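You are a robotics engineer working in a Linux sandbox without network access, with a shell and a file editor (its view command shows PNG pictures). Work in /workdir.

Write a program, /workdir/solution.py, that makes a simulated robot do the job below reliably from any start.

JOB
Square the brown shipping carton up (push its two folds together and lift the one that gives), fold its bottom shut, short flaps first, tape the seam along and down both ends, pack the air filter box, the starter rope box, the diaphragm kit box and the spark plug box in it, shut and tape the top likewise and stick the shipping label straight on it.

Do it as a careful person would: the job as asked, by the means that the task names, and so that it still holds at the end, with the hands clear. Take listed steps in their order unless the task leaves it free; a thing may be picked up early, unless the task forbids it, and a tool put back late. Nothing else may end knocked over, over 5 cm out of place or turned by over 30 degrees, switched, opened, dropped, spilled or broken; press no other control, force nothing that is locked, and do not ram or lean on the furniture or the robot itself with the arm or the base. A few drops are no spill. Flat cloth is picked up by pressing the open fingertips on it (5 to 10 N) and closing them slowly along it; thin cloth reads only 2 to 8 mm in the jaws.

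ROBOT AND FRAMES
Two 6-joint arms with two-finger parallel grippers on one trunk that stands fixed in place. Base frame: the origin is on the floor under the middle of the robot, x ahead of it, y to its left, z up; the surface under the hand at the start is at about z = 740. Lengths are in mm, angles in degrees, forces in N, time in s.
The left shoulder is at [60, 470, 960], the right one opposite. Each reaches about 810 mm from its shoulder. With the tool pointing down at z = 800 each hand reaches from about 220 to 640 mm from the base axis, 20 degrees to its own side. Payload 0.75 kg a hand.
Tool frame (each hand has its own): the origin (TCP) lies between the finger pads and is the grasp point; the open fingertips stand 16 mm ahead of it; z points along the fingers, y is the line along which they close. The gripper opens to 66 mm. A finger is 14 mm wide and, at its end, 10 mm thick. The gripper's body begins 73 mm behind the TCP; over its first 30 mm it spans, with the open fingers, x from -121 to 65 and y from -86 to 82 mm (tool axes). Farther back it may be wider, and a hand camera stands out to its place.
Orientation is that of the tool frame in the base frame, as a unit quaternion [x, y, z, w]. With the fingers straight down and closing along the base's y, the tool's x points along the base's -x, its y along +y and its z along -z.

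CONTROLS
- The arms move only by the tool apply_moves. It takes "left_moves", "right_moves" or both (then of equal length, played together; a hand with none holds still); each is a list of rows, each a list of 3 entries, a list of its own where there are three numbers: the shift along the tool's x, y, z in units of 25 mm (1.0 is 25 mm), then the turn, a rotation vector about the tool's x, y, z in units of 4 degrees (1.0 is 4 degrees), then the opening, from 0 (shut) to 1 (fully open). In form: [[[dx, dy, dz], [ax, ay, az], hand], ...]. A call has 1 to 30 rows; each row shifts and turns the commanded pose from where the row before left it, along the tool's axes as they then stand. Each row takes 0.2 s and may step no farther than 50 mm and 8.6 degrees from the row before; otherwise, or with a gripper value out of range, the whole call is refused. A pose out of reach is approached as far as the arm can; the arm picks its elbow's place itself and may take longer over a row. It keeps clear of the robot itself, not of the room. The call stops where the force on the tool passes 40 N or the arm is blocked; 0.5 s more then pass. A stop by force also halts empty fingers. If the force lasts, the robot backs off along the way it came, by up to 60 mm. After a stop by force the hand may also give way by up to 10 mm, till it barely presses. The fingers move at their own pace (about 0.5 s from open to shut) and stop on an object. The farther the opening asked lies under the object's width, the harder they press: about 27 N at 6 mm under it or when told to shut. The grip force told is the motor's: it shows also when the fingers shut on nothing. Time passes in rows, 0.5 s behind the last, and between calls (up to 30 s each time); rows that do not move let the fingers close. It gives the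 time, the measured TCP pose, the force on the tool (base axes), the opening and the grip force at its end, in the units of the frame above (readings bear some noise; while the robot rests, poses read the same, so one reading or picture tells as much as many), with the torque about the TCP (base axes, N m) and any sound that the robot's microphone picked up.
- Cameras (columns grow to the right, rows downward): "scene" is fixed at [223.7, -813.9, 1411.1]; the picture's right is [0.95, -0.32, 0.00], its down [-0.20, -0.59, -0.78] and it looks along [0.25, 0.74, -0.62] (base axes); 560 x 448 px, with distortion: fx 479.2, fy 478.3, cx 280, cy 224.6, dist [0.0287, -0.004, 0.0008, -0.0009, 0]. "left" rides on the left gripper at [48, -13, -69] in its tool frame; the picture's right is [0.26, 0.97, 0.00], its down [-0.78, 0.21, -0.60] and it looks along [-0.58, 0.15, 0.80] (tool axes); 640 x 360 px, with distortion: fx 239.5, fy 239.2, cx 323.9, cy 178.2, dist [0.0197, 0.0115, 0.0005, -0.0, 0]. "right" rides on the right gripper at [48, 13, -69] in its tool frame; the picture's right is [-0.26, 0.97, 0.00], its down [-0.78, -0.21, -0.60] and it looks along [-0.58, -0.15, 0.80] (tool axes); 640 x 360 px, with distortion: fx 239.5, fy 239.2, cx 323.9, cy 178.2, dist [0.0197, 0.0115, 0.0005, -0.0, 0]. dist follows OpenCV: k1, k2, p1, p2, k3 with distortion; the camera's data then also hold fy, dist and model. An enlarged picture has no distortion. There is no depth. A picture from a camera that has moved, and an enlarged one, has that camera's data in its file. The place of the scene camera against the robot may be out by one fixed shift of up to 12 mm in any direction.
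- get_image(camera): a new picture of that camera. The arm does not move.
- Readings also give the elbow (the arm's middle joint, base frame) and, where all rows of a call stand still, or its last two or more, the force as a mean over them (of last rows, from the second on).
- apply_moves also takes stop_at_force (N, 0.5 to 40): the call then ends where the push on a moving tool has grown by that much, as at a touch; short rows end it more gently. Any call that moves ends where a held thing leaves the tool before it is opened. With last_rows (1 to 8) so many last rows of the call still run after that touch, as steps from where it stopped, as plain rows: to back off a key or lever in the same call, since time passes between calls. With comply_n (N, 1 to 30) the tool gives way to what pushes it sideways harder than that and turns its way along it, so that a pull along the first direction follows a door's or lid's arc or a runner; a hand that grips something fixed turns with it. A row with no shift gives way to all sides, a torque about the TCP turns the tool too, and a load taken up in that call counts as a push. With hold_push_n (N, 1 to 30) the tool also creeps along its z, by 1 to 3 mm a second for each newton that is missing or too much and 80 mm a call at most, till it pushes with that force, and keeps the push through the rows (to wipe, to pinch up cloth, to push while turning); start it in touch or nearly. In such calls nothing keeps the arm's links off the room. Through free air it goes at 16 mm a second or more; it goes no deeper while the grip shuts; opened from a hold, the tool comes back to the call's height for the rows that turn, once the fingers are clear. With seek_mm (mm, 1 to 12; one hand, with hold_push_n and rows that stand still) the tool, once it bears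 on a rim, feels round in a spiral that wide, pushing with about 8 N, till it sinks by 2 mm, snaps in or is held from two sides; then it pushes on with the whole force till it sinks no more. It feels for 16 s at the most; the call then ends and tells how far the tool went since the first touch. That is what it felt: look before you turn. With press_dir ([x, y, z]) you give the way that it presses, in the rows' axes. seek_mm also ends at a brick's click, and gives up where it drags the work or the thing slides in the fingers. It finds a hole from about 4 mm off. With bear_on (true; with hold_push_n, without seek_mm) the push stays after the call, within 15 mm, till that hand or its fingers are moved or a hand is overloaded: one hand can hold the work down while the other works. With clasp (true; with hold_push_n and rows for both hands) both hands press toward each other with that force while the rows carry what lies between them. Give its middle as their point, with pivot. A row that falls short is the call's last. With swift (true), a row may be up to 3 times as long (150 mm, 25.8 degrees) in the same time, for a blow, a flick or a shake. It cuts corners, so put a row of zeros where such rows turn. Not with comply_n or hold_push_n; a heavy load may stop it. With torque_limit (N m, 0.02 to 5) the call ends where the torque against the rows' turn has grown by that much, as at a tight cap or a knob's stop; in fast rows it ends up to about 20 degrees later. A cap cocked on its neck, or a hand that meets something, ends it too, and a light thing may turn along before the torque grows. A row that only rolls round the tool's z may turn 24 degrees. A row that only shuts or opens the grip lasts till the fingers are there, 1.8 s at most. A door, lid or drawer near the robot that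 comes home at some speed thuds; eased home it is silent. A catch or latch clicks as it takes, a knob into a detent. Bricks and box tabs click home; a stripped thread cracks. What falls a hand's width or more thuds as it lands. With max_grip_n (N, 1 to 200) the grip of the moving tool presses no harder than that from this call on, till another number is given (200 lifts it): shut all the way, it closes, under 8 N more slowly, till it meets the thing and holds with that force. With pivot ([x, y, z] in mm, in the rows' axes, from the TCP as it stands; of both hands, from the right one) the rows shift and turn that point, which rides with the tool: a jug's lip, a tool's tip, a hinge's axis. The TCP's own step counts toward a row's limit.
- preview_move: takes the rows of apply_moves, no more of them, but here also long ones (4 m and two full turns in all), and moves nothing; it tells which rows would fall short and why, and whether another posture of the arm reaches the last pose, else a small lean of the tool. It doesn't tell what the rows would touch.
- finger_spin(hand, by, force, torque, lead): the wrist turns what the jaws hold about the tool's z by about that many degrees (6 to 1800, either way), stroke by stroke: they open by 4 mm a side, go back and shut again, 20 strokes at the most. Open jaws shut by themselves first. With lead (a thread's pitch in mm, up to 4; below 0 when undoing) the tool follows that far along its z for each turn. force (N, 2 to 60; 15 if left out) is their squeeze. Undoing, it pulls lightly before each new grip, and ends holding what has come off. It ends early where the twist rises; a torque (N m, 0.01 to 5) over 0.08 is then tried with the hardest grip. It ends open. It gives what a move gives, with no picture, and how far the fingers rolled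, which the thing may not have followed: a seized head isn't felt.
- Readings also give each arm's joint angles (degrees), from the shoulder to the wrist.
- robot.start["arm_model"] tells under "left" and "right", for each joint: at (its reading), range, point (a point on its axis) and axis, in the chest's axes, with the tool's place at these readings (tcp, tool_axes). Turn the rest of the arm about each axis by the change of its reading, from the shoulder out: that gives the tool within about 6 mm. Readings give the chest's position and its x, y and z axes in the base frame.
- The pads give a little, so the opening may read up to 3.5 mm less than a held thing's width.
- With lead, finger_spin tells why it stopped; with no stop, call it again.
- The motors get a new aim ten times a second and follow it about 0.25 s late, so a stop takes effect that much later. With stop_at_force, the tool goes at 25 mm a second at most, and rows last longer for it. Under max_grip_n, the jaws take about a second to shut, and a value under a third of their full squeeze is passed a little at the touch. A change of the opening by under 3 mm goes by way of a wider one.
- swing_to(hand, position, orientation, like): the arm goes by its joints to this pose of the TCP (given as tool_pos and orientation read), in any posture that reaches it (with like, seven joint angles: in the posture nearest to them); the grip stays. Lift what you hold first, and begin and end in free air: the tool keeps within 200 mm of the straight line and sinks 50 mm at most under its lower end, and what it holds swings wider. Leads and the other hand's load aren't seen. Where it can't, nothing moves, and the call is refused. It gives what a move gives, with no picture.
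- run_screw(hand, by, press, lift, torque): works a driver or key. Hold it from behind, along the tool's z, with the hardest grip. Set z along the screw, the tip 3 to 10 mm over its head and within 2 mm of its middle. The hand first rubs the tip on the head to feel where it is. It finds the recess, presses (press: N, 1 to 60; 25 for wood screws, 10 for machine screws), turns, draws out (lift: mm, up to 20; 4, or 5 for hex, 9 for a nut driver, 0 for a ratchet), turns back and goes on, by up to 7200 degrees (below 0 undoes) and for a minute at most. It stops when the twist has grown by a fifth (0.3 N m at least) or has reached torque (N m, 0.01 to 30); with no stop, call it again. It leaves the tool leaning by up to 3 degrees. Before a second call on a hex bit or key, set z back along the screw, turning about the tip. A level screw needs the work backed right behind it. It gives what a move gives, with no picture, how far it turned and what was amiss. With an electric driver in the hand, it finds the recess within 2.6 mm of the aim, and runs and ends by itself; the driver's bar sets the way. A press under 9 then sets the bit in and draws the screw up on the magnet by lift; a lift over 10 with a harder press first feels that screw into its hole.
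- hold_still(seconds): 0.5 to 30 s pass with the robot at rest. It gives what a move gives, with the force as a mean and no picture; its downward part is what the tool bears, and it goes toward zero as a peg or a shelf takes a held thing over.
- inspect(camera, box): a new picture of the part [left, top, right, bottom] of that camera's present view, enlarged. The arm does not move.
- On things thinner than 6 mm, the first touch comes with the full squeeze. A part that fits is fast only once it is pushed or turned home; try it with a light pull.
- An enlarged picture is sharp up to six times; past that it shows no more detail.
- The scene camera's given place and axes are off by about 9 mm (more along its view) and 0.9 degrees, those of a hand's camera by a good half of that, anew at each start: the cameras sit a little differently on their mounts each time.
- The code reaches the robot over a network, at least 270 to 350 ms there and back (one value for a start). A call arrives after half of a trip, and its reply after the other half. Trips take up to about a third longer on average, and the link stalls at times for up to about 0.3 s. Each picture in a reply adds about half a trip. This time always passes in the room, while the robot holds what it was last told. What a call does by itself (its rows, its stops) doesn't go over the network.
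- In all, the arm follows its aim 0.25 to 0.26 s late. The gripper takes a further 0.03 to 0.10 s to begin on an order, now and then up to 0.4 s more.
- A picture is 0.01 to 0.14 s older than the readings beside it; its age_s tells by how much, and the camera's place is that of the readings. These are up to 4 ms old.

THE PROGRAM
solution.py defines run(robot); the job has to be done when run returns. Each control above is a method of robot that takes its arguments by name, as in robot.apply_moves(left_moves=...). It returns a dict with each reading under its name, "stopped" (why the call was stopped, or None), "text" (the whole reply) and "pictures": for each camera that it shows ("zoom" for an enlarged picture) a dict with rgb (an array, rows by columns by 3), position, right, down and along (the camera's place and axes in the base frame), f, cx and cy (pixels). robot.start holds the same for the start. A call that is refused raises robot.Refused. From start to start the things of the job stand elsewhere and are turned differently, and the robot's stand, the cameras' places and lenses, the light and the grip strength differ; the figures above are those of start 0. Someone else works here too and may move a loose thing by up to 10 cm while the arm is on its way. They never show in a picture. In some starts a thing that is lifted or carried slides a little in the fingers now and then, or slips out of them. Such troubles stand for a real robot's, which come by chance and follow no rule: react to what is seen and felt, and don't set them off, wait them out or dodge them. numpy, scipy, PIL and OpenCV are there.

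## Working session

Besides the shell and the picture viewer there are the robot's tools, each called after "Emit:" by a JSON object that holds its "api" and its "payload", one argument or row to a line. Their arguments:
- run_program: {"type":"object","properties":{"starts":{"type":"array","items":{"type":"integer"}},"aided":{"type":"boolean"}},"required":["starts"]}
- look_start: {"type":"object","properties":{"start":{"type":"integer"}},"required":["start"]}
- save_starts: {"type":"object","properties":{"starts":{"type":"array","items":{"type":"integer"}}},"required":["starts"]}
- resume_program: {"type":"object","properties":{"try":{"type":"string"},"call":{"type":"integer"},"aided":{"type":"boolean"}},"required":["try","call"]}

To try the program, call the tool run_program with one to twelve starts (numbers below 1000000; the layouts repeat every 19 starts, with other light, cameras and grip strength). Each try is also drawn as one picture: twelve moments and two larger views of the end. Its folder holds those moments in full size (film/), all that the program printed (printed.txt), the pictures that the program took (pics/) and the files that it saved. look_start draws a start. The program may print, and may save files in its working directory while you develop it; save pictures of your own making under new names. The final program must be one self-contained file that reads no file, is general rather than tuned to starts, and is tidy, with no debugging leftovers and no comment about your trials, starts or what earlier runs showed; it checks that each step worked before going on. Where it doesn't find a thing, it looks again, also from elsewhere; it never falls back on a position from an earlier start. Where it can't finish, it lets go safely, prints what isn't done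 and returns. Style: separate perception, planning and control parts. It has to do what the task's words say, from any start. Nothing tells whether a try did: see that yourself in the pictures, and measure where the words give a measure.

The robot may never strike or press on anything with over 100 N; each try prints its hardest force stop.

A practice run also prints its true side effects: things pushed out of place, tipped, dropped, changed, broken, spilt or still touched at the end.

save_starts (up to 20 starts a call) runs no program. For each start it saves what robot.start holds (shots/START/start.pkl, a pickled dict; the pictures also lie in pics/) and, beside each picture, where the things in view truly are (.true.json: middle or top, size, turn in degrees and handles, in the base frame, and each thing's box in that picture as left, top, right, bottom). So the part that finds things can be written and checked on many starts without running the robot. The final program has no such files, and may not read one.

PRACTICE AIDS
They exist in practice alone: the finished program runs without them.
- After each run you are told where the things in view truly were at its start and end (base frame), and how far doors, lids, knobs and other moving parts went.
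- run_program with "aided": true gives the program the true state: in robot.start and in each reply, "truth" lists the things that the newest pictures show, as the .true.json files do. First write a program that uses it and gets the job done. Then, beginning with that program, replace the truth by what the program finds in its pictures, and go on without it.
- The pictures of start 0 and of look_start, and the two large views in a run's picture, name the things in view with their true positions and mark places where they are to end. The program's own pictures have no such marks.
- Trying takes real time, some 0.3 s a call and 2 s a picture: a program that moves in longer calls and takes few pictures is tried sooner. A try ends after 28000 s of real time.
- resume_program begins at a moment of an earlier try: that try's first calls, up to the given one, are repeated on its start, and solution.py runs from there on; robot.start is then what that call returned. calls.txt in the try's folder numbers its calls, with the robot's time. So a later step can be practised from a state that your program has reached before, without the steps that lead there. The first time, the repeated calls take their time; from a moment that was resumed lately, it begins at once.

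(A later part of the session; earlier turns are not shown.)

```bash
cd /workdir; sed -n 1,176p src/f_job.py
```

```text
# ======================================================================================
# The job: getting about and looking
# ======================================================================================

class NoWay(Failure):
    """No route was found, and nothing has moved."""


class Bench:
    """What is known of the things on the table, and how the hands get about and look at them."""

    def __init__(self, rig):
        self.rig = rig
        self.table = self.bare = self.flat = self.carton = self.gun = self.label = None
        self.views, self.board, self.boxes, self.tumbled, self.guesses = [], [], {}, set(), []

    def blocks(self, *without):
        """Blocks for all things but the named ones."""
        blocks = {name: [box] for name, box in self.boxes.items()}
        blocks["board"] = self.board if self.table else UNSEEN
        if self.flat:
            blocks["flat"] = [(self.flat @ FLAT_BLOCK[0], FLAT_BLOCK[1])]
        if self.carton:
            blocks["carton"] = list(self.carton.panels().values())
        blocks["gun"] = self.gun_blocks()
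        if self.label:
            blocks["feeder"] = [(self.label @ Pose(FEEDER), FEEDER_HALF), (self.label, LABEL_HALF)]
        return [block for name in blocks if name not in without for block in blocks[name]]

    def gun_blocks(self):
        return [(self.gun @ pose, half) for pose, half in GUN_BLOCKS] if self.gun else []

    def space(self, *without, arms=False):
        return Space(self.blocks(*without), self.rig.arms.values() if arms else ())

    def go(self, hand, goal, opening=None, like=UPRIGHT_WRIST):
        """Takes a hand through free space to a pose or a posture."""
        arm = self.rig.arms[hand]
        posture = arm.solve(goal, like) if isinstance(goal, Pose) else goal
        if posture is None:
            raise Failure(f"the {hand} hand cannot reach {goal.pos.round()}")
        track = route(arm, posture, self.space(arms=True), opening=max(arm.opening, opening or 0))
        if track is None:
            raise NoWay(f"the {hand} hand has no free way to {arm.pose_at(posture).pos.round()}")
        arm.trim = np.zeros(6)
        self.rig.travel(hand, track, opening)

    def rest(self, *hands):
        for hand in hands:
            if np.abs(self.rig.arms[hand].aim - rest_posture(hand)).max() > 5:
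                self.go(hand, rest_posture(hand))

    def look_at(self, hand, target, distance, dip=55, turn=0):
        """The hand's picture of the target; None if it holds something, or has no free place to take it from."""
        arm, azimuth = self.rig.arms[hand], bearing(target - shoulder(hand)) + turn
        if len(arm.load):
            return None
        for posture in itertools.islice(viewpoints(arm, target, distance, azimuth, dip, self.space(arms=True)), 0, 9, 4):
            with contextlib.suppress(NoWay):
                self.go(hand, posture, FULL_OPENING)
                return self.rig.look(hand)
        return None

    def search(self, what, find, targets, hands, distance):
        """Looks at the targets from one place after another, till find makes something of a picture."""
        for (dip, turn, farther), target, hand in itertools.product(VIEWPOINTS, targets, hands):
            view = self.look_at(hand, target, farther * distance, dip, turn)
            found = view and find(view)
            if found:
                return found
        raise Failure(f"{what} was not found")

    def calibrate_arms(self):
        """Finds the flat carton, and from many pictures of it how the arms and cameras truly lie."""
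        rig, views = self.rig, []
        self.rest(*HANDS)
        flat = self.search("the flat carton", find_flat, [vec(400, -70, TABLE)], ("right", "left"), 420)
        self.rest("left")
        for hand in ("right", "left"):
            for posture in calibration_postures(rig.arms[hand], flat @ (FLAT_MIDDLE, 0, 5)):
                self.go(hand, posture)
                views.append(rig.look(hand))
            self.rest(hand)
        calibrations, flat, shares = calibrate(views, flat)
        if any(sum(share > 0.15 for view, share in zip(views, shares) if view.hand == hand) < 5 for hand in HANDS):
            raise Failure("the pictures of the flat carton do not agree")
        for hand in HANDS:
            rig.arms[hand].set_calibration(calibrations[hand])
        for view in views:
            view.pose = calibrations[view.hand].camera(view.told, view.read, view.joints)
        self.flat, self.views = flat, views

    def survey(self):
        """Finds the boxes, the label, the tape gun, the board and the bare table."""
        lefts = [vec(330, 450, TABLE), vec(480, 320, TABLE), vec(600, 80, TABLE)]
        rights = [vec(620, -200, TABLE), self.flat.pos + (70, -400, 0)]
        views = [self.look_at("left", target, 370, 62) for target in lefts]
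        self.rest("left")
        views += [self.look_at("right", target, 370, 55) for target in rights]
        self.rest("right")
        views = [view for view in views if view]

        def nearest(find, place=lambda found: found.pos):
            """What find gives for the picture that was taken nearest to the thing."""
            for pictures in (views, self.views):
                found = [(np.linalg.norm(place(thing) - view.pose.pos), thing) for view in pictures for thing in [find(view)] if thing]
                if found:
                    return min(found, key=lambda pair: pair[0])[1]
            return None

        self.label = nearest(find_label) or self.search("the label", find_label, rights, ("right",), 330)
        self.gun = nearest(find_gun) or self.search("the tape gun", find_gun, rights[::-1], ("right",), 330)
        for name in BOXES:
            find = functools.partial(find_box, name=name, others=self.gun_blocks())
            self.boxes[name] = nearest(find, lambda box: box[0].pos) or self.search(f"the {name}", find, lefts[::-1], ("left",), 300)
        self.table = TableMap(views + self.views)
        self.bare = self.table.usable(self.blocks("board", "gun", "feeder"))
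        self.board = self.table.board(self.blocks("board"))

    def see_box(self, name, view=None):
        """Finds a box again near where it was. Given a picture, it looks elsewhere only if that shows it gone."""
        before, half = self.boxes[name]
        find = functools.partial(find_box, name=name, near=before.pos, tumbled=name in self.tumbled, others=self.gun_blocks())
        found = view and find(view)
        if found or not view or gone_from(view, [before @ corners(half)]):
            pose, half = found or self.search(f"the {name}", find, [before.pos], ("left",), 260)
            self.boxes[name] = on_table(*pose.pos[:2], before.yaw + wrap(pose.yaw - before.yaw, 180), pose.pos[2]), half

    def see_flat(self):
        def find(view):
            rough = refine_flat([view], self.flat) or find_flat(view)
            return rough and refine_flat([view], rough)

        self.flat = self.search("the flat carton", find, [self.flat @ (FLAT_MIDDLE, 0, 0)], ("right", "left"), 380)

    def see_carton(self, hands=HANDS, shear=2.0):
        """Finds the carton again, as it is thought to stand or in one of the other guesses, and gives the pictures."""
        views = []
        for dip, turn, farther in VIEWPOINTS[:3]:
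            views += filter(None, [self.look_at(hand, self.carton.pose.pos, 370 * farther, dip - 12, turn) for hand in hands])
            found = views and find_carton(views, [self.carton, *self.guesses], shear)
            if found:
                self.carton, self.guesses = found, []
                return views
        raise Failure("the carton was not found")

    def see_gun(self):
        self.gun = self.search("the tape gun", functools.partial(find_gun, near=self.gun), [self.gun.pos], ("right",), 270)

    def see_fallen_gun(self):
        """Finds the gun from afar and then from near, each time in two pictures."""
        def find(view):
            views.append(view)
            return len(views) > 1 and find_fallen_gun(views[-2:], self.gun.pos)

        for distance in (380, 300):
            views = []
            self.gun = self.search("the tape gun", find, [self.gun @ (HANDLE / 2)], ("right",), distance)

    def expect_carton(self, *hands):
        """Makes sure, from where the hands are, that the carton has not been moved."""
        if any(gone_from(self.rig.look(hand), self.carton.parts()) for hand in hands):
            raise Failure("the carton is no longer where it was")


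# ======================================================================================
# The job: its steps
# ======================================================================================

DRAG_FORCE, SLIDE_FORCE, CLASP_FORCE, FOLD_FORCE, HOLD_FORCE = 8.0, 6.0, 12.0, 5.0, 16.0
WALL_FORCE, SEAM_FORCE, DAB_FORCE = 6.0, 8.0, 6.0
GUN_WIDTH = 2 * HANDLE_HALF[1] + 2
```

```bash
cd /workdir; sed -n 490,833p src/f_job.py
```

```text
        self.bring(*PACKING_SPOT, 0)

    # ---- Flaps ----

    def shut_short_flaps(self):
        """Both hands fold the short flaps; the left one stays and holds them."""
        rig, at = self.rig, self.carton.standing
        self.go("left", at @ folding_left(-18).shifted(35 * UP), FULL_OPENING)
        self.go("right", at @ folding_right(-18).shifted(35 * UP), 0)
        rig.settle(*HANDS)
        self.expect_carton("left")
        angles = range(-18, 103, 10)
        rig.move(left=[at @ folding_left(a) for a in angles], right=[at @ folding_right(a) for a in angles], step=12)
        rig.move(left=[at @ holding_short(18)], step=5)
        rig.move(right=[at @ folding_right(102).shifted(by) for by in (vec(20, 0, 20), vec(110, 0, 70))], step=15)
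        self.carton.set_upper(left=100.0, right=100.0)

    def shut_long_flaps(self, holding):
        """The right hand folds the near flap. The left one, if it is holding the short flaps, leaves them,
        folds the far flap, and stays and holds both."""
        rig, at = self.rig, self.carton.standing

        def stroke(folding, out, first, force):
            pushes = [(a, min(1, (a - first) / 15) * (-out * cosd(a - 10) - UP * sind(a - 10))) for a in np.linspace(first, 90, 14)]
            return [(at @ folding(a), FOLD_FORCE * at.rot @ way) for a, way in pushes] + [(at @ folding(90), -force * UP)]

        first = min(self.carton.upper_angle("near"), 0) - 18
        self.go("right", at @ folding_near(first).shifted(-25 * Y), FULL_OPENING, vec(70, 30, 70, -39, 70, 0))
        rig.move(right=stroke(folding_near, -Y, first, 12), step=12)
        self.carton.set_upper(left=90.0, right=90.0, near=90.0)
        first = min(self.carton.upper_angle("far"), 0) - 18
        behind = [at @ folding_far(first).shifted(vec(-40, 10, height)) for height in (60, 0)]
        if holding:
            rig.move(left=[at @ holding_short(-20), at @ holding_short(-70).shifted(-40 * X), at @ holding_short(-100).shifted(-90 * X)], step=15)
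        else:
            self.go("left", behind[0])
        rig.move(left=behind, openings={"left": STRADDLE})
        rig.move(left=stroke(folding_far, Y, first, HOLD_FORCE), step=12)
        self.carton.set_upper(far=90.0)
        rig.move(right=[at @ folding_near(90).shifted(by) for by in (vec(0, -10, 10), vec(0, -50, 60))], step=15)

    def spread_long_flaps(self):
        """Bends both long flaps outward, so that a hand can reach into the carton."""
        rig, at = self.rig, self.carton.standing
        for hand in HANDS:
            self.go(hand, at @ spreading(hand, 15).shifted(50 * UP), 0)
        rig.settle(*HANDS)
        angles = [*range(15, -91, -10), -80, -60, -40]
        rig.move(**{hand: [at @ spreading(hand, a) for a in angles] for hand in HANDS}, step=12)
        rig.move(**{hand: [at @ spreading(hand, -15).shifted(50 * UP)] for hand in HANDS})
        self.carton.set_upper(near=-35.0, far=-35.0)

    # ---- The tape gun ----

    def hold_gun(self, hold):
        arm = self.rig.right
        arm.contact, arm.load, arm.weight = hold @ ROLLER, hold @ gun_points(), (hold @ GUN_MASS_CENTRE, GUN_WEIGHT)
        self.gun, self.gun_in_hand = None, hold

    def forget_gun(self, place):
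        arm = self.rig.right
        arm.contact, arm.load, arm.weight = TIP * UP, (), None
        self.gun, self.gun_in_hand = place, None

    def gun_has_slid(self):
        """Looks at the gun in the hand, and if it has slid there, notes how it lies now."""
        if not self.holds("right", GUN_WIDTH):
            raise Failure("the tape gun is not in the hand")
        hold = find_held_gun(self.rig.look("right"), self.gun_in_hand)
        if hold is None or np.linalg.norm(hold @ ROLLER - self.gun_in_hand @ ROLLER) < 14:
            return False
        self.hold_gun(hold)
        return True

    def lift_gun(self, grip, like=UPRIGHT_WRIST):
        rig, tool = self.rig, self.gun @ grip
        self.go("right", tool.advanced(-70), FULL_OPENING, like)
        rig.settle("right")
        if gone_from(rig.look("right"), [self.gun @ gun_reds()[0]]):
            raise Failure("the tape gun is no longer where it was")
        rig.move(right=[tool], step=15)
        rig.grip("right", 0, rows=5)
        if not self.holds("right", GUN_WIDTH):
            raise Failure("the tape gun was missed")
        self.hold_gun(grip.inv())
        rig.move(right=[tool.shifted(30 * UP)], step=10)
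        rig.move(right=[tool.shifted(110 * UP)])

    def put_gun_down(self, place, like=UPRIGHT_WRIST):
        rig = self.rig
        self.gun_has_slid()
        self.go("right", (place @ self.gun_in_hand.inv()).shifted(90 * UP), like=like)
        rig.settle("right")
        self.gun_has_slid()
        tool = place @ self.gun_in_hand.inv()
        rig.move(right=[tool.shifted(15 * UP)])
        rig.move(right=[tool], step=4)
        self.forget_gun(place)
        rig.grip("right", 50)
        rig.move(right=[tool.advanced(-70)])

    def return_gun(self):
        """Gets the gun back to its place: from the hand, or from however it has fallen."""
        arm = self.rig.right
        for _ in range(6):
            if self.gun_in_hand and self.gun_in_hand.rot[2, 2] < 0:
                self.put_gun_down(self.gun_home)
                self.tumbled.discard("gun")
            elif self.gun_in_hand:
                self.put_gun_down(*planned(plan_standing(arm, self.gun_in_hand, self.gun_home, self.space(arms=True)), "stand the tape gun up"))
            if "gun" not in self.tumbled:
                return
            self.see_fallen_gun()
            grip = plan_gun_grip(arm, self.gun, self.space(arms=True))
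            if grip or abs(self.gun.rot[2, 2]) > 0.7:
                self.lift_gun(*planned(grip, "grip the fallen tape gun"))
            else:
                path, posture = planned(plan_tipping(arm, self.gun, self.space(arms=True)), "lay the tape gun down")
                self.go("right", path[0], 0, posture)
                self.rig.move(right=path, step=10)
        raise Failure("the tape gun does not come back to its place")

    def take_gun(self, ready):
        """Brings the gun to that pose, with the grip that the taping needs."""
        self.return_gun()
        self.see_gun()
        if not self.gun_home or self.gun_home.gap(self.gun)[0] > 35:
            self.gun_home = self.gun
        self.lift_gun(GUN_GRIP)
        if not self.gun_has_slid():
            self.go("right", ready @ GUN_GRIP, like=TAPING_START)
            if not self.gun_has_slid():
                return
        raise Failure("the tape gun has slid in the fingers")

    # ---- Tape ----

    def tape_seam(self):
        """Takes the gun, rolls one strip up the right wall, along the seam and down the left wall, and puts it back."""
        rig, arm, at = self.rig, self.rig.right, self.carton.standing
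        first, (skew, last) = FIRST_TILT, planned(plan_taping(arm, at), "get the tape gun round the carton")

        def key(x, z, tilt, skew=0.0, push=np.zeros(3)):
            return at @ gun_at(x, z, tilt, skew) @ GUN_GRIP, at.rot @ push

        def roller():
            return at.inv() @ arm.touch

        side, lid = ROLLER_SIDE, ROLLER_LID
        low, press = LID - TAPE_LEG, -WALL_FORCE * X
        free = functools.partial(self.free_hand, "right")
        self.persist(functools.partial(self.take_gun, at @ gun_at(side + 30, low + 25, first, skew)), free, tries=6)
        rig.move(right=[key(side + 18, low, first, skew)])
        rig.settle("right")
        rig.move(right=[key(side, low, first, skew), key(side, low, first, skew, press)], step=5)
        wall = roller()[0]
        rig.move(right=[key(wall, low, first, skew, press), key(wall, LID - 5, first, skew, press)], step=6)

        press = -SEAM_FORCE * UP
        rig.move(right=[key(side, LID, first, skew, -1.5 * X), key(side - 4, lid + 6, first + 5, skew), key(END - 15, lid + 3, -8, skew / 2)], step=6)
        rig.move(right=[key(END - 17, lid - 3, -8, skew / 2), key(END - 22, lid - 3, -8, skew / 2, press)], step=6)
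        top = roller()[2]
        rig.move(right=[key(END - 24, top, -8, skew / 2, press), key(30, top, 0, 0, press)], step=8)
        if roller()[0] > 80:
            raise Failure("the tape gun is stuck on the carton")
        rig.move(left=[at @ folding_far(90).shifted(15 * UP), at @ holding_aside().shifted(20 * UP)], openings={"left": 0})
        rig.move(left=[(at @ holding_aside(), -4 * UP), (at @ holding_aside(), -HOLD_FORCE * UP)], step=6)
        rig.move(right=[key(-END + 35, top, 22, 0, press)], step=8)
        top = roller()[2]
        rig.move(right=[key(-END, top, 32, 0, press), key(-side + 2, top - 2, last - 8, 0, press / 3), key(-side, top - 16, last - 2)], step=6, turn=4)

        for outside in -side - np.arange(0, 22, 7):
            rig.move(right=[key(outside, top - 26, last)], step=6, partly=True)
            if roller()[2] < top - 16:
                break
        else:
            raise Failure("the tape gun does not get over the carton's edge")
        width = arm.width
        for wall in outside + np.arange(7, 24, 4):
            rig.move(right=[key(wall, top - 26, last)], step=4, partly=True)
            if arm.width > width + 0.6:
                break
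        rig.move(right=[key(wall + 1, top - ROLLER_RADIUS - TAPE_LEG, last)], step=6, partly=True)
        rig.move(right=[arm.goal, arm.goal.shifted(at.rot @ (-10 * X))], step=4, partly=True)
        rig.move(left=[at @ holding_aside().shifted(by) for by in (vec(0, 0, 0), vec(0, 8, 10), vec(-15, 45, 45))], step=12)
        self.rest("left")
        way = [arm.aim] + gun_exit(arm.aim)
        rig.play({"right": [q for a, b in zip(way, way[1:]) for q in joint_line("right", a, b, step=25)]})
        self.persist(self.return_gun, free, tries=4)

    def check_tape(self):
        views, at = self.see_carton(), self.carton.standing
        stretches = {"seam": (np.linspace((-100, 0, LID), (100, 0, LID), 21), UP),
                     "left end": (np.linspace((-END, 0, LID - 8), (-END, 0, LID - 26), 7), -X),
                     "right end": (np.linspace((END, 0, LID - 8), (END, 0, LID - 26), 7), X)}
        for name, (points, normal) in stretches.items():
            share = tape_share(views, at @ points, at.rot @ normal, at.rot @ Y)
            if share is not None and share < 0.5:
                raise Failure(f"the tape is missing on the {name}")

    def seal(self, roll):
        """Shuts and tapes the end that is up when the carton is rolled so."""
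        self.see_carton()
        self.bring_to_seal(roll)
        untouched = self.carton.upper_angle("near") < 25
        if untouched:
            self.shut_short_flaps()
        self.shut_long_flaps(holding=untouched)
        self.see_carton(("right",))
        self.tape_seam()
        self.check_tape()

    # ---- The label ----

    def peel_label(self):
        rig, arm = self.rig, self.rig.right
        self.rest("left")
        self.label = self.search("the label", functools.partial(find_label, near=self.label.pos), [self.label.pos], ("right",), 250)
        roll, posture = planned(plan_pinch(arm, self.label, self.space("feeder")), "pinch the label")
        path = peeling(self.label, roll)
        self.go("right", path[0].advanced(-40), 50, like=posture)
        rig.settle("right")
        rig.move(right=path[:1], step=8)
        rig.grip("right", 0, rows=5)
        self.label_roll, arm.load = roll, HELD_LABEL
        rig.move(right=path[1:-1], step=5)
        rig.move(right=path[-1:], step=10)

    def dab(self, places, lane=LABEL_LANE, stay=False):
        """The left hand presses the label on at these places along the lid."""
        at, press, keys = self.carton.standing, -DAB_FORCE * UP, []
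        for x in places:
            up, down = at @ dabbing(x, 7, lane), at @ dabbing(x, 0, lane)
            keys += [up, up, down, (down, press), (down, press), down, up]
        self.rig.move(left=keys[:-2] if stay else keys)

    def lay_label(self):
        """The right hand lays the label along the lid, and the left one presses it on and takes it over."""
        rig, at = self.rig, self.carton.standing

        def held(*places):
            return [at @ laying(self.label_roll, x, height) for x, height in places]

        self.go("left", at @ dabbing(-130, 70), 40)
        self.go("right", held((35, 100))[0], like=rig.right.aim)
        rig.settle("right")
        self.expect_carton("left")
        rig.move(right=held((35, 66), (47, 45), (56, 18)), step=6)
        rig.move(left=[at @ dabbing(-48, 25)])
        rig.settle("left")
        self.dab((-48, -37, -26, -15, 5), stay=True)
        rig.grip("right", 10, rows=3)
        self.label_roll, rig.right.load, retreat = None, (), held((70, 18), (95, 22), (140, 70))
        rig.move(right=retreat[:2], step=5)
        rig.move(right=retreat[2:])
        rig.move(left=[at @ dabbing(5), at @ dabbing(5, 7), at @ dabbing(10, 20)])
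        self.dab(range(16, 53, 9))
        rig.move(left=[at @ dabbing(40, 30), at @ dabbing(-100, 90)], step=10)

    def stick_label(self):
        self.see_carton()
        if not self.label_roll:
            if np.abs(vec(*self.carton.pose.pos[:2], self.carton.pose.yaw) - LABELLING_SPOT).max() > 20:
                self.bring(*LABELLING_SPOT, 0)
            self.peel_label()
        self.lay_label()
        self.check_label()

    def check_label(self):
        self.see_carton()
        at = self.carton.standing
        lid = at @ (LID * UP)
        label = self.search("the label on the carton", functools.partial(find_label, near=lid, level=lid[2] + 2), [lid], HANDS, 280)
        if abs(wrap(label.yaw - at.yaw, 90)) > 6:
            raise Failure("the label is askew")

    # ---- Mishaps ----

    def free_hand(self, hand):
        """Gets a hand clear after a mishap. It keeps what it holds, and what it has lost is looked for under it."""
        rig, arm = self.rig, self.rig.arms[hand]
        if hand == "left" and self.box_in_hand and not self.holds("left", 2 * self.box_in_hand[1][1]):
            self.lose_box(*self.box_in_hand[:2])
        if hand == "right" and self.gun_in_hand and not self.holds("right", GUN_WIDTH):
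            gun = arm.pose @ self.gun_in_hand
            self.forget_gun(on_table(*gun.pos[:2], gun.yaw, GUN_LEVEL))
            self.tumbled.add("gun")
        if not (self.box_in_hand if hand == "left" else self.gun_in_hand or self.label_roll):
            arm.contact = TIP * UP
            rig.grip(hand, min(max(arm.opening, arm.width + 8), FULL_OPENING), rows=2)
        if self.space().clearance(arm, arm.aim) < 25:
            back = arm.goal.advanced(-15).shifted(10 * UP)
            rig.move(**{hand: [back, back.shifted(50 * UP)]}, step=10, partly=True)

    def recover(self):
        """Gets both hands clear after a mishap, with what they hold put down."""
        for hand in HANDS:
            with contextlib.suppress(Failure):
                self.free_hand(hand)
        if self.carton:
            self.guesses.append(self.carton.sprung_back())
        if self.box_in_hand:
            self.put_box_down()
        self.rest("left")
        self.return_gun()
        self.rest("right")

    def persist(self, step, recover=None, tries=3):
        """Does a step, and after a mishap gets clear and tries it again."""
        for tries_left in reversed(range(tries)):
            try:
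                return step()
            except Failure as failure:
                print(f"Mishap: {failure}.")
                with contextlib.suppress(Failure):
                    (recover or self.recover)()
                if not tries_left:
                    raise

    def steps(self):
        """The job's steps in their order, each with what it gets done."""
        return [("calibrating the arms", self.calibrate_arms),
                ("finding the things", self.survey),
                ("making room", self.clear_boxes),
                ("squaring the carton up", self.square_up),
                ("shutting and taping the bottom", functools.partial(self.seal, 180)),
                ("turning the carton upright", self.turn_upright),
                ("opening the top wide", self.spread_long_flaps),
                *((f"packing the {name}", functools.partial(self.pack, name)) for name in BOXES),
                ("shutting and taping the top", functools.partial(self.seal, 0)),
                ("sticking the label on", self.stick_label),
                ("getting the hands clear", functools.partial(self.rest, *HANDS))]


def run(robot):
    job = Job(Rig(robot))
    steps = job.steps()
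    for k, (_, step) in enumerate(steps):
        try:
            job.persist(step)
        except Failure:
            print("Not done: " + "; ".join(name for name, _ in steps[k:]) + ".")
            return
    print("Done: the carton is packed, taped and labelled.")
```

```bash
cd /workdir; cat src/d_control.py
```

```text
# ======================================================================================
# Control
# ======================================================================================

# The joints' stiffness (N m a degree), their friction (degrees), and the sag and added friction
# (degrees) that come with each metre of the arm's overhang.
STIFFNESS = vec(1.3, 4.6, 4.8, 0.65, 1.5, 0.15)
FRICTION = vec(0.17, 0.12, 0.34, 0.2, 0.22, 0.19)
SAG, LOAD_FRICTION = vec(0, 1.22, 0.85, 2.72, 1.35, 0), vec(0, 0.77, 0.24, 0, 0, 0)
SHOULDER, ELBOW, WRIST = 1, 2, 4
ARM_WEIGHT, SHOULDER_TORQUE = 10.5, 15.0
ROW_STEP, ROW_TURN, ROWS_PER_CALL = 49.0, 8.4, 30


class Stopped(Failure):
    """The robot ended a move early."""


class Arm:
    """One arm: takes true poses and turns them into rows for the robot."""

    def __init__(self, hand, start):
        self.hand, self.calibration = hand, Calibration(hand)
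        self.update(start)
        self.ordered = self.read          # the pose that the robot has been told
        self.aim = self.joints.copy()     # the true joint angles that are wanted
        self.lean = np.zeros(6)           # the share of each joint's friction that the order makes up for
        self.trim = np.zeros(6)           # what the order adds for sag that the model misses
        self.contact = TIP * UP           # the point, in tool axes, with which it pushes
        self.push = np.zeros(3)           # the force with which it pushes there
        self.weight = None                # a held thing's centre of mass in tool axes, and its weight
        self.load = ()                    # points on the held thing, in tool axes
        self.opening = min(self.width, FULL_OPENING)

    def update(self, reply):
        def value(name):
            return reply[f"{self.hand}_{name}"]

        self.read = Pose(value("tool_pos"), Rotation.from_quat(value("orientation")).as_matrix())
        self.joints = np.delete(np.array(value("joint angles"), float), 2)
        self.force = np.array(reply.get(f"{self.hand}_mean force", value("contact_force")), float)
        self.width = float(value("width"))

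    def set_calibration(self, calibration):
        self.aim = self.aim + calibration.joint_zero - self.calibration.joint_zero
        self.calibration = calibration

    def pose_at(self, q):
        return forward(self.hand, q).shifted(self.calibration.base_shift)

    @property
    def pose(self):
        """Where the tool truly is."""
        return self.calibration.tool(self.read, self.joints)

    @property
    def touch(self):
        """Where the point with which it pushes truly is."""
        return self.pose @ self.contact

    @property
    def goal(self):
        """Where the tool is wanted."""
        return self.pose_at(self.aim)

    def solve(self, pose, near=None, room=1.5):
        """True joint angles for a true pose, or None."""
        near = self.aim if near is None else near
        found = [q for q in postures(self.hand, pose.shifted(-self.calibration.base_shift))
                 if joint_room(q - self.calibration.joint_zero) >= room]
        return min(found, key=lambda q: np.abs(q - near)[3:].sum(), default=None)

    def trace(self, path, near=None, room=1.5, partly=False):
        """Joint angles along a path of poses. Where a pose is out of reach or the wrist would flip,
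        it gives None, or with partly it stays at the last pose that it reaches."""
        track = [self.aim if near is None else near]
        for pose in path:
            q = self.solve(pose, track[-1], room)
            if q is None or np.abs(q - track[-1]).max() > 70:
                return (track + track[-1:] * len(path))[1:len(path) + 1] if partly else None
            track.append(q)
        return track[1:]

    def burden(self, q):
        """For each joint, the arm's own overhang (m) and the torque that a held thing asks."""
        elbow, wrist, tool = arm_points(self.hand, q)
        overhang = sum(joint_torques(self.hand, q, point, weight * UP) * (np.arange(6) < count)
                       for point, weight, count in ((elbow, 0.8, 2), (wrist, 1.0, 3), (tool.pos, 0.7, 6)))
        middle, weight = self.weight or (np.zeros(3), 0.0)
        return overhang, joint_torques(self.hand, q, tool @ middle, weight * UP)

    def strain(self, q):
        """The torque that the shoulder bears, as a part of the most that it can lift."""
        overhang, held = self.burden(q)
        return -(ARM_WEIGHT * overhang[SHOULDER] + held[SHOULDER]) / SHOULDER_TORQUE

    def order_for(self, q, last):
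        """The pose to order so that the joints, with their sag and friction, go from last to q."""
        self.lean = np.where(np.abs(q - last) > 0.1, np.sign(q - last), self.lean)
        self.aim = q
        overhang, held = self.burden(q)
        motors = q - self.calibration.joint_zero + self.trim + SAG * overhang
        motors += self.lean * (FRICTION + LOAD_FRICTION * np.abs(overhang))
        motors += (held + joint_torques(self.hand, q, forward(self.hand, q) @ self.contact, self.push)) / STIFFNESS
        return forward(self.hand, np.clip(motors, JOINT_RANGE[:, 0] + 0.3, JOINT_RANGE[:, 1] - 0.3))

    def rows_needed(self, start, goal):
        """A strained shoulder and a nearly straight elbow can only move slowly."""
        return max((start[SHOULDER] - goal[SHOULDER]) / (1.0 if self.strain(start) > 0.9 else 6.0),
                   abs(goal[ELBOW] - start[ELBOW]) / np.interp(start[ELBOW], (40, 90), (2.5, 9.0)))

    def row_to(self, pose):
        step = self.ordered.inv() @ pose
        self.ordered = pose
        return [(step.pos / 25).tolist(), (rotvec_of(step.rot) / 4).tolist(), float(np.clip(self.opening / FULL_OPENING, 0, 1))]

    @property
    def stand(self):
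        """The true joint angles."""
        q = self.solve(self.pose, self.joints, room=-30)
        return self.joints + self.calibration.joint_zero if q is None else q


class Rig:
    """Both arms, the cameras and the microphone."""

    def __init__(self, robot):
        self.robot = robot
        self.arms = {hand: Arm(hand, robot.start) for hand in HANDS}
        self.left, self.right = self.arms["left"], self.arms["right"]
        self.reply, self.sounds = robot.start, []

    def take(self, reply):
        self.reply = reply
        for arm in self.arms.values():
            arm.update(reply)
        for sounds in re.findall(r"^heard: (.*)$", reply["text"], re.MULTILINE):
            self.sounds += re.findall(r"\w+", sounds)
        return reply

    def play(self, tracks, openings=None, pushes=None, **options):
        """Runs joint tracks together, each with its pushes; all three go by hand.

        A stop also slackens the other arm, so that is told its order again. After a stop by
        force of an arm that is stretched out, where friction reads as force, it goes on.
        """
        for hand, opening in (openings or {}).items():
            self.arms[hand].opening = opening
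        count = max(len(track) for track in tracks.values())
        stations = [{self.arms[hand]: (track[min(k, len(track) - 1)], pushes[hand][k] if pushes else np.zeros(3))
                     for hand, track in tracks.items()} for k in range(count)]
        for _ in range(4):
            stopped, reached = self.send(stations, options)
            if not stopped:
                return
            stations = stations[reached:]
            for arm in self.arms.values():
                if arm.hand not in tracks:
                    self.send([{arm: (arm.aim, arm.push)}], {})
            if "passed its limit" not in stopped or all(arm.aim[ELBOW] > 80 for arm in stations[0]):
                break
        raise Stopped(stopped)

    def send(self, stations, options):
        """Sends the rows for the stations. Gives the reason of a stop, or None, and the station it was bound for."""
        arms = list(stations[0])
        orders, bound_for = {arm: [arm.ordered] for arm in arms}, [0]
        last = {arm: arm.aim if arm.push.any() else arm.stand for arm in arms}
        for k, station in enumerate(stations):
            ends, parts = {}, 1
            for arm, (q, push) in station.items():
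                slow, arm.push = arm.rows_needed(arm.aim, q), push
                ends[arm] = arm.order_for(q, last[arm])
                last[arm] = np.where(np.abs(q - last[arm]) > 0.1, q, last[arm])
                parts = max(parts, int(max(slow, *np.divide(orders[arm][-1].gap(ends[arm]), (ROW_STEP, ROW_TURN)))) + 1)
            bound_for += [k] * parts
            for arm in arms:
                orders[arm] += [orders[arm][-1].toward(ends[arm], part / parts) for part in range(1, parts + 1)]
        for first in range(0, len(bound_for) - 1, ROWS_PER_CALL):
            moves = {f"{arm.hand}_moves": [arm.row_to(pose) for pose in orders[arm][first + 1:first + 1 + ROWS_PER_CALL]]
                     for arm in arms}
            reply = self.take(self.robot.apply_moves(**moves, **options))
            stopped = reply["stopped"] or next((f"{key}: {reply[key]}" for key in reply if "out of reach" in key), None)
            if stopped:
                row = re.search(r"row (\d+)", stopped)
                k = min(first + (int(row.group(1)) if row else ROWS_PER_CALL), len(bound_for) - 1)
                for arm in self.arms.values():
                    arm.ordered = arm.read if "measured one" in stopped else orders[arm][k] if arm in arms else arm.ordered
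                for arm in arms:
                    arm.aim, arm.push = arm.stand, np.zeros(3)
                return stopped, bound_for[k]
        return None, len(stations)

    def swing(self, hand, q):
        """A short move by the joints, through free air. It tells the order outright, where rows only tell changes.

        The robot refuses some poses, so it offers others near it.
        """
        arm, nudges = self.arms[hand], (np.zeros(6), vec(0, 0, -3, 0, 0, 0), vec(2, 0, 0, 9, 0, -9), vec(-2, -2, 0, -9, 0, 9))
        for goal in (q + size * nudge for size in (1, 2) for nudge in nudges):
            order = arm.order_for(goal, arm.stand)
            with contextlib.suppress(self.robot.Refused):
                reply = self.take(self.robot.swing_to(hand=hand, position=order.pos.tolist(), like=np.insert(goal, 2, 0).tolist(),
                                                      orientation=Rotation.from_matrix(order.rot).as_quat().tolist()))
                arm.ordered = order
                if reply["stopped"]:
                    arm.ordered, arm.aim = arm.read, arm.stand
                    raise Stopped(reply["stopped"])
                return
        arm.aim = arm.stand
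        self.play({hand: [q]})

    def travel(self, hand, track, opening=None):
        """Runs a joint track through free air. Rows cannot steer a nearly straight wrist, so it swings across there."""
        openings = None if opening is None else {hand: opening}
        stretches = [(straight, list(part)) for straight, part in itertools.groupby(track, key=lambda q: abs(q[WRIST]) < 13)]
        for k, (straight, part) in enumerate(stretches):
            if not straight:
                self.play({hand: part}, openings)
            else:
                for q in part[5:-2:6] + [stretches[k + 1][1][0] if k + 1 < len(stretches) else part[-1]]:
                    self.swing(hand, q)
        if stretches[-1][0]:
            self.play({hand: track[-1:]}, openings)

    def move(self, step=20.0, turn=6.0, openings=None, partly=False, **stations):
        """Moves the named hands together along straight lines through their stations.

        A station is a pose, or a pose and the force with which the hand pushes there.
        """
        keys = {hand: [(self.arms[hand].goal, self.arms[hand].push)] +
                [key if isinstance(key, tuple) else (key, np.zeros(3)) for key in stations[hand]] for hand in stations}
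        paths, pushes = {hand: [] for hand in keys}, {hand: [] for hand in keys}
        for k in range(1, len(next(iter(keys.values())))):
            count = max(len(line(keys[hand][k - 1][0], keys[hand][k][0], step=step, turn=turn)) for hand in keys)
            for hand in keys:
                (start, before), (end, after) = keys[hand][k - 1:k + 1]
                paths[hand] += [start.toward(end, part / count) for part in range(1, count + 1)]
                pushes[hand] += list(np.linspace(before, after, count + 1)[1:])
        tracks = {hand: self.arms[hand].trace(path, partly=partly) for hand, path in paths.items()}
        for hand, track in tracks.items():
            if track is None:
                raise Failure(f"the {hand} hand cannot reach along its way to {paths[hand][-1].pos.round()}")
        self.play(tracks, openings, pushes)

    def grip(self, hand, opening, rows=4, **options):
        """Opens or shuts the fingers and gives their opening."""
        arm = self.arms[hand]
        self.play({hand: [arm.aim] * rows}, {hand: opening}, {hand: [arm.push] * rows}, **options)
        return arm.width

    def settle(self, *hands, within=1.5, tries=3):
        """In free air, trims the orders till the tools are where they are wanted."""
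        for _ in range(tries):
            off = [self.arms[h] for h in hands if max(np.divide(self.arms[h].pose.gap(self.arms[h].goal), (1, 0.5))) > within]
            if not off:
                return
            for arm in off:
                arm.trim = arm.trim + 0.6 * np.clip(arm.aim - arm.stand, -3, 3)
            self.play({arm.hand: [arm.aim] for arm in off})

    def wait(self, seconds):
        self.take(self.robot.hold_still(seconds=seconds))

    def look(self, hand):
        """A new picture of the hand's camera, with its calibrated pose."""
        view, arm = View(self.robot.get_image(camera=hand)["pictures"][hand]), self.arms[hand]
        view.hand, view.read, view.joints, view.tool, view.opening = hand, arm.read, arm.joints, arm.pose, arm.width
        view.pose = arm.calibration.camera(view.told, arm.read, arm.joints)
        return view
```

```bash
cd /workdir; grep -n "^def \|^class \|^[A-Z_, ]* = " src/e_plan.py | cut -c1-170; for k in 19; do grep -n "^#57[0-9] \|^#58[0-9] \|^#59[0-2] " runs/068_start$k/log.txt | cut -c1-260; done
```

```text
7:def tip_at(point, axes):
12:def leaning(way, lean, x):
17:def gripper_points(opening):
26:def arm_balls(hand, q, opening, load=()):
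35:def trunk_room(arm, q):
43:class Space:
75:def lifted(arm, q, by):
86:UNSEEN = [(Pose((600, 0, TABLE)), vec(400, 900, 85)), (Pose((880, 0, TABLE)), vec(190, 900, 270))]
89:def rest_posture(hand):
93:def route(arm, goal, space, margin=30.0, opening=None):
145:def camera_mount(hand):
150:def looking_at(hand, target, distance, azimuth, dip, roll=0.0, high=0.0):
162:CALIBRATION_VIEWS = ((340, -60, 55, -120), (340, 0, 45, -60), (340, 60, 45, -90), (340, 10, 70, 0),
166:def calibration_postures(arm, middle):
182:VIEWPOINTS = ((62, 0, 1.0), (52, 35, 1.15), (52, -35, 1.15), (75, 0, 1.35))
185:def viewpoints(arm, target, distance, azimuth, dip, space, high=12.0):
199:BRACE_OPENING, FOLD_LANE = 45.0, -15.0
200:OVERBEND, MOST_OVERBEND, SQUARE = 131, 135, 85
201:LOWER_TIP, UPPER_TIP = vec(0, BRACE_OPENING / 2, TIP), vec(0, -BRACE_OPENING / 2 - 6, TIP)
202:FLAT_BLOCK = Pose((FLAT_MIDDLE, 0, FLAT_TOP / 2)), vec(FLAT_RIGHT - FLAT_MIDDLE, FLAT_HALF_WIDTH, FLAT_TOP / 2)
203:FLAT_FACE = corners(vec(FLAT_RIGHT - FLAT_MIDDLE - 4, FLAT_HALF_WIDTH - 4, 0))[::2] + (FLAT_MIDDLE, 0, 10)
206:def flat_level(x):
210:def sliding(hand, y):
216:def plan_sliding(arm, flats, space):
225:def on_end_wall(side, corner, radius, off):
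231:def bracing(corner, back=0.0):
240:def raising(corner, back=0.0, lean=26.0):
246:def corner_past_square(height):
252:def raising_room(arms, flat, space):
268:def plan_raising(arms, flat, space):
289:CLASP_OPENING = 40.0
290:EASY_SPOT, TURNING_SPOT, PACKING_SPOT = (400, 20, -85), (410, 30, -90), (395, 75, -90)
293:def carry_path(carton, goal):
302:def clasp_pose(hand, carton, middle, around, pitch):
312:def track_room(track):
318:def plan_clasp(arm, carton, path, space):
349:LID, END = HALF_OUTSIDE[2], HALF_OUTSIDE[0]
350:HOLDING = leaning(X, 16, -Y)
351:STRADDLE = 36.0
354:def on_flap(out, angle, radius, off=CARD / 2, along=0.0):
361:def folding_left(angle):
367:def holding_short(depth):
372:def folding_right(angle):
377:def folding_near(angle):
384:def folding_far(angle):
390:def holding_aside():
396:def spreading(hand, angle):
402:def gun_grip(lean, x, turn=0.0):
407:GUN_GRIP = gun_grip(12, -62)
408:TAPE_LEG, FIRST_TILT = 48.0, -25.0
409:ROLLER_SIDE, ROLLER_LID = END + ROLLER_RADIUS, LID + ROLLER_RADIUS
410:SEALING_SPOT, SEALING_DRIFTS = (420, -28, -62), (Pose(), Pose((2, 5, 0), rot_z(-1)))
411:TAPING_START, TAPING_END = vec(30, 20, 110, -165, 55, 20), vec(70, 60, 60, -100, 90, -100)
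414:def gun_at(x, z, tilt, skew=0.0):
419:def plan_taping(arm, at):
434:def can_seal(arms, at):
440:def plan_sealing(arms, roll, flaps, space):
458:def gun_exit(q):
469:def gun_points():
477:def first_posture(arm, path, space, opening):
486:def plan_gun_grip(arm, gun, space):
496:def plan_standing(arm, hold, home, space):
507:def plan_tipping(arm, gun, space):
523:GRIP_DEPTH, GRIP_SHIFT, FLOOR = 15.0, 10.0, CARD / 2 - SHORT_HINGE
524:UPRIGHT, ANY_LEAN = (0,), (0, -10, -20, -30)
525:PILE_END = dict(zip(BOXES, (1, -1, -1, 1)))
526:WORK_ZONE = Pose((355, 30, TABLE)), vec(200, 235, 100)
527:BRACING_LANE = Pose((-210, FOLD_LANE, 0)), vec(105, 40, 100)
530:def box_opening(half):
534:def box_grips(arm, box, space, leans=UPRIGHT):
550:def packing_blocks():
556:def plan_parking(arm, half, grip, table, free, space, later):
571:def dragging(hand, point, lean):
577:def plan_drag(arms, box, space):
611:def packing_pose(half, end, level):
620:LABEL_PITCH, LABEL_BAR, LABEL_LANE, LABELLING_SPOT = 30.0, -33.0, -26.0, (400, 100, -90)
621:HELD_LABEL = np.array([(x, y, z) for x in (-38, 38) for y in (-25, 25) for z in (0, 100)], float)
624:def pinching(roll):
630:def plan_pinch(arm, label, space):
638:def peeling(label, roll):
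643:def laying(roll, x, height):
648:def dabbing(x, height=0.0, lane=LABEL_LANE):
870:#570 apply_moves {} rows=[5] t=1217.6 L[471.1, 56.1, 871.1] F[-3.8, 1.7, 21.3] w0.0 R[462.7, -92.5, 1060.3] F[0.3, -2.2, 5.1] w21.9 stop=None q[28, 46, 77, 74, 63, 63, 53, 18, 114, -145, 59, -28] g25.6,33.0
872:#571 apply_moves {} rows=[24] t=1223.4 L[471.2, 55.8, 871.1] F[-2.2, 0.0, 20.4] w0.0 R[387.1, 81.1, 1056.8] F[-2.3, -5.6, 6.8] w21.9 stop=None q[28, 46, 77, 74, 63, 63, 71, 35, 84, -127, 57, -70] g25.7,32.6
874:#572 get_image {'camera': 'scene'}
875:#573 apply_moves {} rows=[27] t=1230.2 L[471.3, 55.7, 871.3] F[-2.0, 0.6, 20.4] w0.0 R[322.2, 210.4, 998.3] F[-1.8, -11.1, -2.0] w21.9 stop=None q[28, 46, 77, 74, 63, 63, 80, 59, 47, -114, 50, -114] g25.5,33.6
877:#574 get_image {'camera': 'scene'}
878:#575 apply_moves {} rows=[3] t=1232.2 L[471.4, 55.6, 871.4] F[-0.9, 0.0, 21.1] w0.0 R[320.8, 215.4, 985.5] F[-1.3, -11.2, -2.0] w21.9 stop=None q[28, 46, 77, 74, 63, 63, 80, 62, 44, -113, 51, -117] g26.2,33.0
880:#576 get_image {'camera': 'scene'}
881:#577 apply_moves {} rows=[2] t=1233.8 L[471.4, 55.5, 871.4] F[-1.1, 0.7, 20.4] w0.0 R[314.6, 212.9, 955.5] F[3.2, 27.9, -14.3] w21.9 stop=None q[28, 46, 77, 74, 63, 63, 81, 62, 49, -115, 51, -113] g25.7,33.0
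883:#578 get_image {'camera': 'scene'}
884:#579 apply_moves {} rows=[1] t=1235.5 L[471.4, 55.5, 871.4] F[-0.8, 1.0, 20.9] w0.0 R[313.6, 211.2, 951.2] F[3.4, 31.3, -16.1] w22.0 stop=None q[28, 46, 77, 74, 63, 63, 81, 62, 50, -116, 51, -112] g25.9,33.2
886:#580 get_image {'camera': 'scene'}
887:#581 apply_moves {} rows=[1] t=1237.4 L[471.4, 55.2, 872.2] F[1.3, 0.3, 2.0] w0.0 R[312.4, 207.5, 938.5] F[0.7, 0.7, -3.1] w21.9 stop=stopped in row 1 (right hand): the force on the tool passed its limit at 40 N (the readings are from after the stop); the 
889:#582 apply_moves {} rows=[1] t=1238.5 L[471.4, 56.5, 871.6] F[5.0, -2.4, 13.7] w0.0 R[312.4, 207.5, 938.0] F[-0.1, 0.6, -4.6] w21.9 stop=None q[28, 46, 77, 74, 62, 63, 81, 62, 52, -116, 51, -109] g26.2,33.3
891:#583 apply_moves {} rows=[5] t=1240.7 L[471.3, 56.7, 872.3] F[1.0, -0.1, 1.2] w0.0 R[311.1, 207.1, 936.5] F[0.0, 2.1, -1.9] w22.3 stop=stopped in row 5 (right hand): the arm was blocked; the commanded pose is now the measured one q[28, 46, 78, 74, 62, 63, 
893:#584 apply_moves {} rows=[1] t=1241.7 L[471.1, 56.9, 871.7] F[4.1, -2.2, 13.3] w0.0 R[311.1, 207.0, 936.0] F[0.4, 1.0, -2.3] w22.3 stop=None q[28, 46, 77, 74, 62, 63, 81, 62, 52, -117, 52, -108] g25.5,32.8
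895:#585 apply_moves {} rows=[2] t=1243.1 L[471.0, 57.0, 871.7] F[3.3, -3.0, 14.1] w7.9 R[310.9, 207.1, 935.2] F[0.3, 1.7, -3.1] w22.3 stop=None q[28, 46, 78, 74, 62, 63, 81, 62, 52, -117, 52, -108] g0.2,32.9
897:#586 apply_moves {} rows=[8] t=1245.6 L[472.8, 71.7, 952.9] F[0.5, -1.4, -3.7] w8.0 R[310.7, 206.8, 934.1] F[-0.8, 0.2, -2.8] w22.3 stop=None q[26, 37, 78, 71, 67, 71, 81, 62, 52, -117, 52, -108] g0.0,32.5
899:#587 apply_moves {} rows=[13] t=1247.6 L[472.8, 71.5, 953.7] F[-0.4, 0.6, 0.9] w8.0 R[291.3, 200.7, 904.2] F[-0.4, -1.0, -2.0] w22.3 stop=stopped in row 6 (right hand): the force on the tool passed its limit at 40 N (the readings are from after the stop); 
901:#588 apply_moves {} rows=[1] t=1248.6 L[472.3, 70.7, 952.2] F[0.2, -0.5, 1.9] w8.0 R[291.3, 200.8, 904.2] F[-0.4, -5.4, -1.4] w22.3 stop=None q[26, 37, 78, 72, 68, 71, 82, 62, 57, -118, 53, -106] g0.1,32.9
903:#589 apply_moves {} rows=[12] t=1250.8 L[472.1, 70.7, 951.7] F[0.2, 0.1, -1.0] w8.0 R[291.7, 200.6, 901.7] F[0.6, 0.3, -3.5] w22.3 stop=stopped in row 7 (right hand): the arm was blocked; the commanded pose is now the measured one q[26, 37, 78, 72, 68, 70,
905:#590 apply_moves {} rows=[1] t=1251.8 L[471.1, 69.3, 948.8] F[2.1, -1.0, -0.2] w8.0 R[291.7, 200.5, 901.4] F[-0.1, 1.0, -2.1] w22.3 stop=None q[27, 37, 78, 72, 67, 70, 82, 62, 58, -117, 52, -108] g0.0,32.8
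907:#591 apply_moves {} rows=[15] t=1255.7 L[345.7, 471.1, 1049.4] F[4.3, 0.5, 0.9] w8.0 R[291.6, 200.4, 900.5] F[0.1, 0.1, -2.2] w22.3 stop=None q[-4, -15, 108, 6, 85, -3, 82, 62, 58, -117, 52, -108] g0.1,33.3
909:#592 get_image {'camera': 'right'}
```

```bash
cd /workdir; cat dev/full.py; cat dev/t_e.py; cat solution.py; ls runs/068_start19 | head -30
```

```text
"""dev driver: real perception, truth only for the log"""
from h import *
import h,traceback
def thing_err(T,n,P,per=180):
    t=T.get(n)
    return '?' if t is None or P is None else f"{P.pos[0]-t['centre'][0]:.0f},{P.pos[1]-t['centre'][1]:.0f},{wrap(P.yaw-t['yaw'],per):.0f}"
class Dev(Job):
    def say(s,*a):
        rb=s.rig.robot
        with open('notes.txt','a') as f: print(f"[{rb.n} t{s.rig.reply['t']:.0f} c{time.process_time():.0f}]",*a,file=f)
    def truth(s,tag,look=True):
        rb=s.rig.robot
        if not rb.truth: return s.say(tag,s.carton and tell(s.carton),heard(s.rig))
        if look: rb.get_image(camera='scene')
        T=rb.truth; o=[]
        try:
            c=true_carton(s.rig,False)
            if s.carton: o+=['true',tell(c),'err',(s.carton.pose.pos-c.pose.pos).round(),round(wrap(s.carton.pose.yaw-c.pose.yaw),1)]
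            elif s.flat: o+=['flat',c.front.pos[:2].round(),round(c.front.yaw),'c',round(c.corner),'err',(s.flat.pos-c.front.pos)[:2].round(),round(wrap(s.flat.yaw-c.front.yaw),1)]
        except Exception as e: o+=['no carton']
        s.say(tag,*o,heard(s.rig))
    def things(s,tag):
        T=s.rig.robot.truth
        s.say(tag,*[f"{n[:3]}{b[0].pos[:2].round().astype(int)}{b[0].yaw:.0f}({thing_err(T,n,b[0])})" for n,b in s.boxes.items()],'gun',thing_err(T,'red tape gun',s.gun,360),'label',thing_err(T,'shipping label',s.label))
def wrapm(name,kind):
    def f(s,*a,**k):
        try: r=getattr(Job,name)(s,*a,**k)
        except Failure as e:
            s.say('FAIL in',name,e); raise
        tag=name+' '+' '.join(str(np.round(x)) if isinstance(x,(int,float,np.ndarray)) else x[:3] if isinstance(x,str) else '' for x in a[:4])
        if kind=='c': s.truth(tag)
        elif kind=='n': s.truth(tag,False)
        elif kind=='t': s.things(tag)
        elif kind=='r': s.say(tag,r)
        return r
    setattr(Dev,name,f)
for n in 'calibrate_arms slide_flat lift_fold shut_short_flaps shut_long_flaps spread_long_flaps tape_seam lift_gun put_gun_down peel_label lay_label recover pack'.split(): wrapm(n,'c')
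for n in 'see_carton see_flat carry check_tape check_label'.split(): wrapm(n,'n')
for n in 'survey see_box see_gun drag_box put_box_down'.split(): wrapm(n,'t')
for n in 'press_folds take_box gun_has_slid'.split(): wrapm(n,'r')
_look=Rig.look
def look(rig,hand):
    v=_look(rig,hand); os.makedirs('views',exist_ok=True); keep(f'views/{rig.robot.n:04d}',v,rig); return v
Rig.look=look
def _sfg(s):
    try: Job.see_fallen_gun(s)
    finally:
        t=s.rig.robot.truth.get('red tape gun'); s.say('fallen gun',s.gun.pos,'handle',s.gun@HANDLE,'hub',s.gun.rot[:,2],'true',t and (t['centre'],t['handles'],t['tilt']),heard(s.rig))
Dev.see_fallen_gun=_sfg
def slim(v):
    v.__dict__.pop('masks',None); return v
def drive(robot,first=None,last=99,cls=Dev,before=None):
    rig,st=begin(robot,'*' if first is None else first); job=cls(rig); k0=0
    if st: vars(job).update(st['job']); k0=st.get('k',0)
    if before: before(job)
    steps=job.steps()
    for k in range(k0,min(last+1,len(steps))):
        job.say('==',k,steps[k][0])
        try: job.persist(steps[k][1])
        except Failure: print('NOT DONE from',k,steps[k][0]); break
        except Exception: print(traceback.format_exc()[-900:]); break
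        state={a:b for a,b in vars(job).items() if a!='rig'}
        if k>0: state.pop('views',None)
        else: state['views']=[slim(v) for v in job.views]
        import io,contextlib
        with contextlib.redirect_stdout(io.StringIO()): checkpoint(rig,f's{k+1}',job=state,k=k+1)
        job.say('CK',f's{k+1}','call',rig.robot.n)
    else: print('steps done to',k)
    return job
def save_state(job,name,k):
    state={a:b for a,b in vars(job).items() if a not in('rig','views')}
    checkpoint(job.rig,name,job=state,k=k)
def true_gun(rig,at):
    """roller (x,y,z) and tilt in the standing carton's axes"""
    g=rig.robot.truth['red tape gun']; c=at.inv()@np.array(g['centre'],float); d=c-at.inv()@np.array(g['handles'][0],float)
    tilt=np.degrees(np.arctan2(d[0],-d[2]))-bearing(-HANDLE); P=Pose(c,gun_at(0,0,tilt).rot); return P@ROLLER,tilt,np.degrees(np.arcsin(d[1]/94))
def watch(job):
    rig=job.rig; mv=rig.move
    def move(**k):
        mv(**k)
        if 'right' in k and job.gun_in_hand and abs(rig.right.pose.rot[2,2])<.6 and (job.carton.standing.inv()@rig.right.touch)[0]<0:
            rig.robot.get_image(camera='scene'); at=job.carton.standing
            try: ta=true_carton(rig,False).standing
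            except Exception: ta=at
            r,t,sk=true_gun(rig,ta); G=at.inv()@rig.right.pose@job.gun_in_hand; b=G@ROLLER
            job.say(f"  roller true{r.round()} t{t:.0f} s{sk:.0f}{'' if 'red tape gun' in rig.robot.fresh else '?'} bel{b.round()} t{np.degrees(np.arctan2(G.rot[0,0],-G.rot[2,0])):.0f} w{rig.right.width}",heard(rig))
    rig.move=move
def unwatch(job): job.rig.__dict__.pop('move',None)
def ends(job,tag):
    at=job.carton.standing; rig=job.rig
    for hand in HANDS:
        p=at@vec(-SIDE[hand]*END,0,15); arm=rig.arms[hand]
        q=next(viewpoints(arm,p,230,bearing(SIDE[hand]*at.rot[:,0]),32,job.space(arms=True)),None)
        if q is None: continue
        try: job.go(hand,q,FULL_OPENING)
        except Failure: continue
        v=rig.look(hand); c=np.clip(v.project(p),(110,62),(530,298))
        z=rig.robot.inspect(camera=hand,box=[int(c[0]-107),int(c[1]-60),int(c[0]+107),int(c[1]+60)])['pictures']['zoom']['rgb']
        cv2.imwrite(f'end_{tag}_{hand}.png',np.asarray(z)[::-1,::-1,::-1]); job.rest(hand)

class Probe(Dev):
    def tape_seam(s):
        s.rig.robot.get_image(camera='scene'); s.rig.look('right'); watch(s)
        try: super().tape_seam()
        finally: unwatch(s)
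        s.rig.robot.get_image(camera='scene'); s.rig.look('right')
    def peel_label(s):
        super().peel_label(); s.rig.look('right')
    def check_tape(s):
        try: super().check_tape()
        finally: ends(s,'top' if s.carton.roll==0 else 'bot')
START=int(os.getcwd().split('start')[-1]) if 'start' in os.getcwd() else -1
from h import *
ims=[]
for f in sorted(glob.glob(f'../runs/{sys.argv[1]}_start*/end_*.png')):
    im=cv2.imread(f); im=cv2.resize(im,(400,225),interpolation=cv2.INTER_AREA); cv2.putText(im,f.split('start')[1][:-4],(5,20),0,0.6,(255,255,255),2); ims.append(im)
sheet(ims,4)
import sys; sys.path.insert(0,'/workdir/dev')
from full import *
def run(robot): drive(robot,cls=Probe)
calls.txt
ck_s1.pkl
ck_s10.pkl
ck_s11.pkl
ck_s2.pkl
ck_s3.pkl
ck_s4.pkl
ck_s5.pkl
ck_s6.pkl
ck_s7.pkl
ck_s8.pkl
ck_s9.pkl
end_bot_left.png
end_bot_right.png
film
film.png
log.txt
notes.txt
pics
printed.txt
solution.py
views
```

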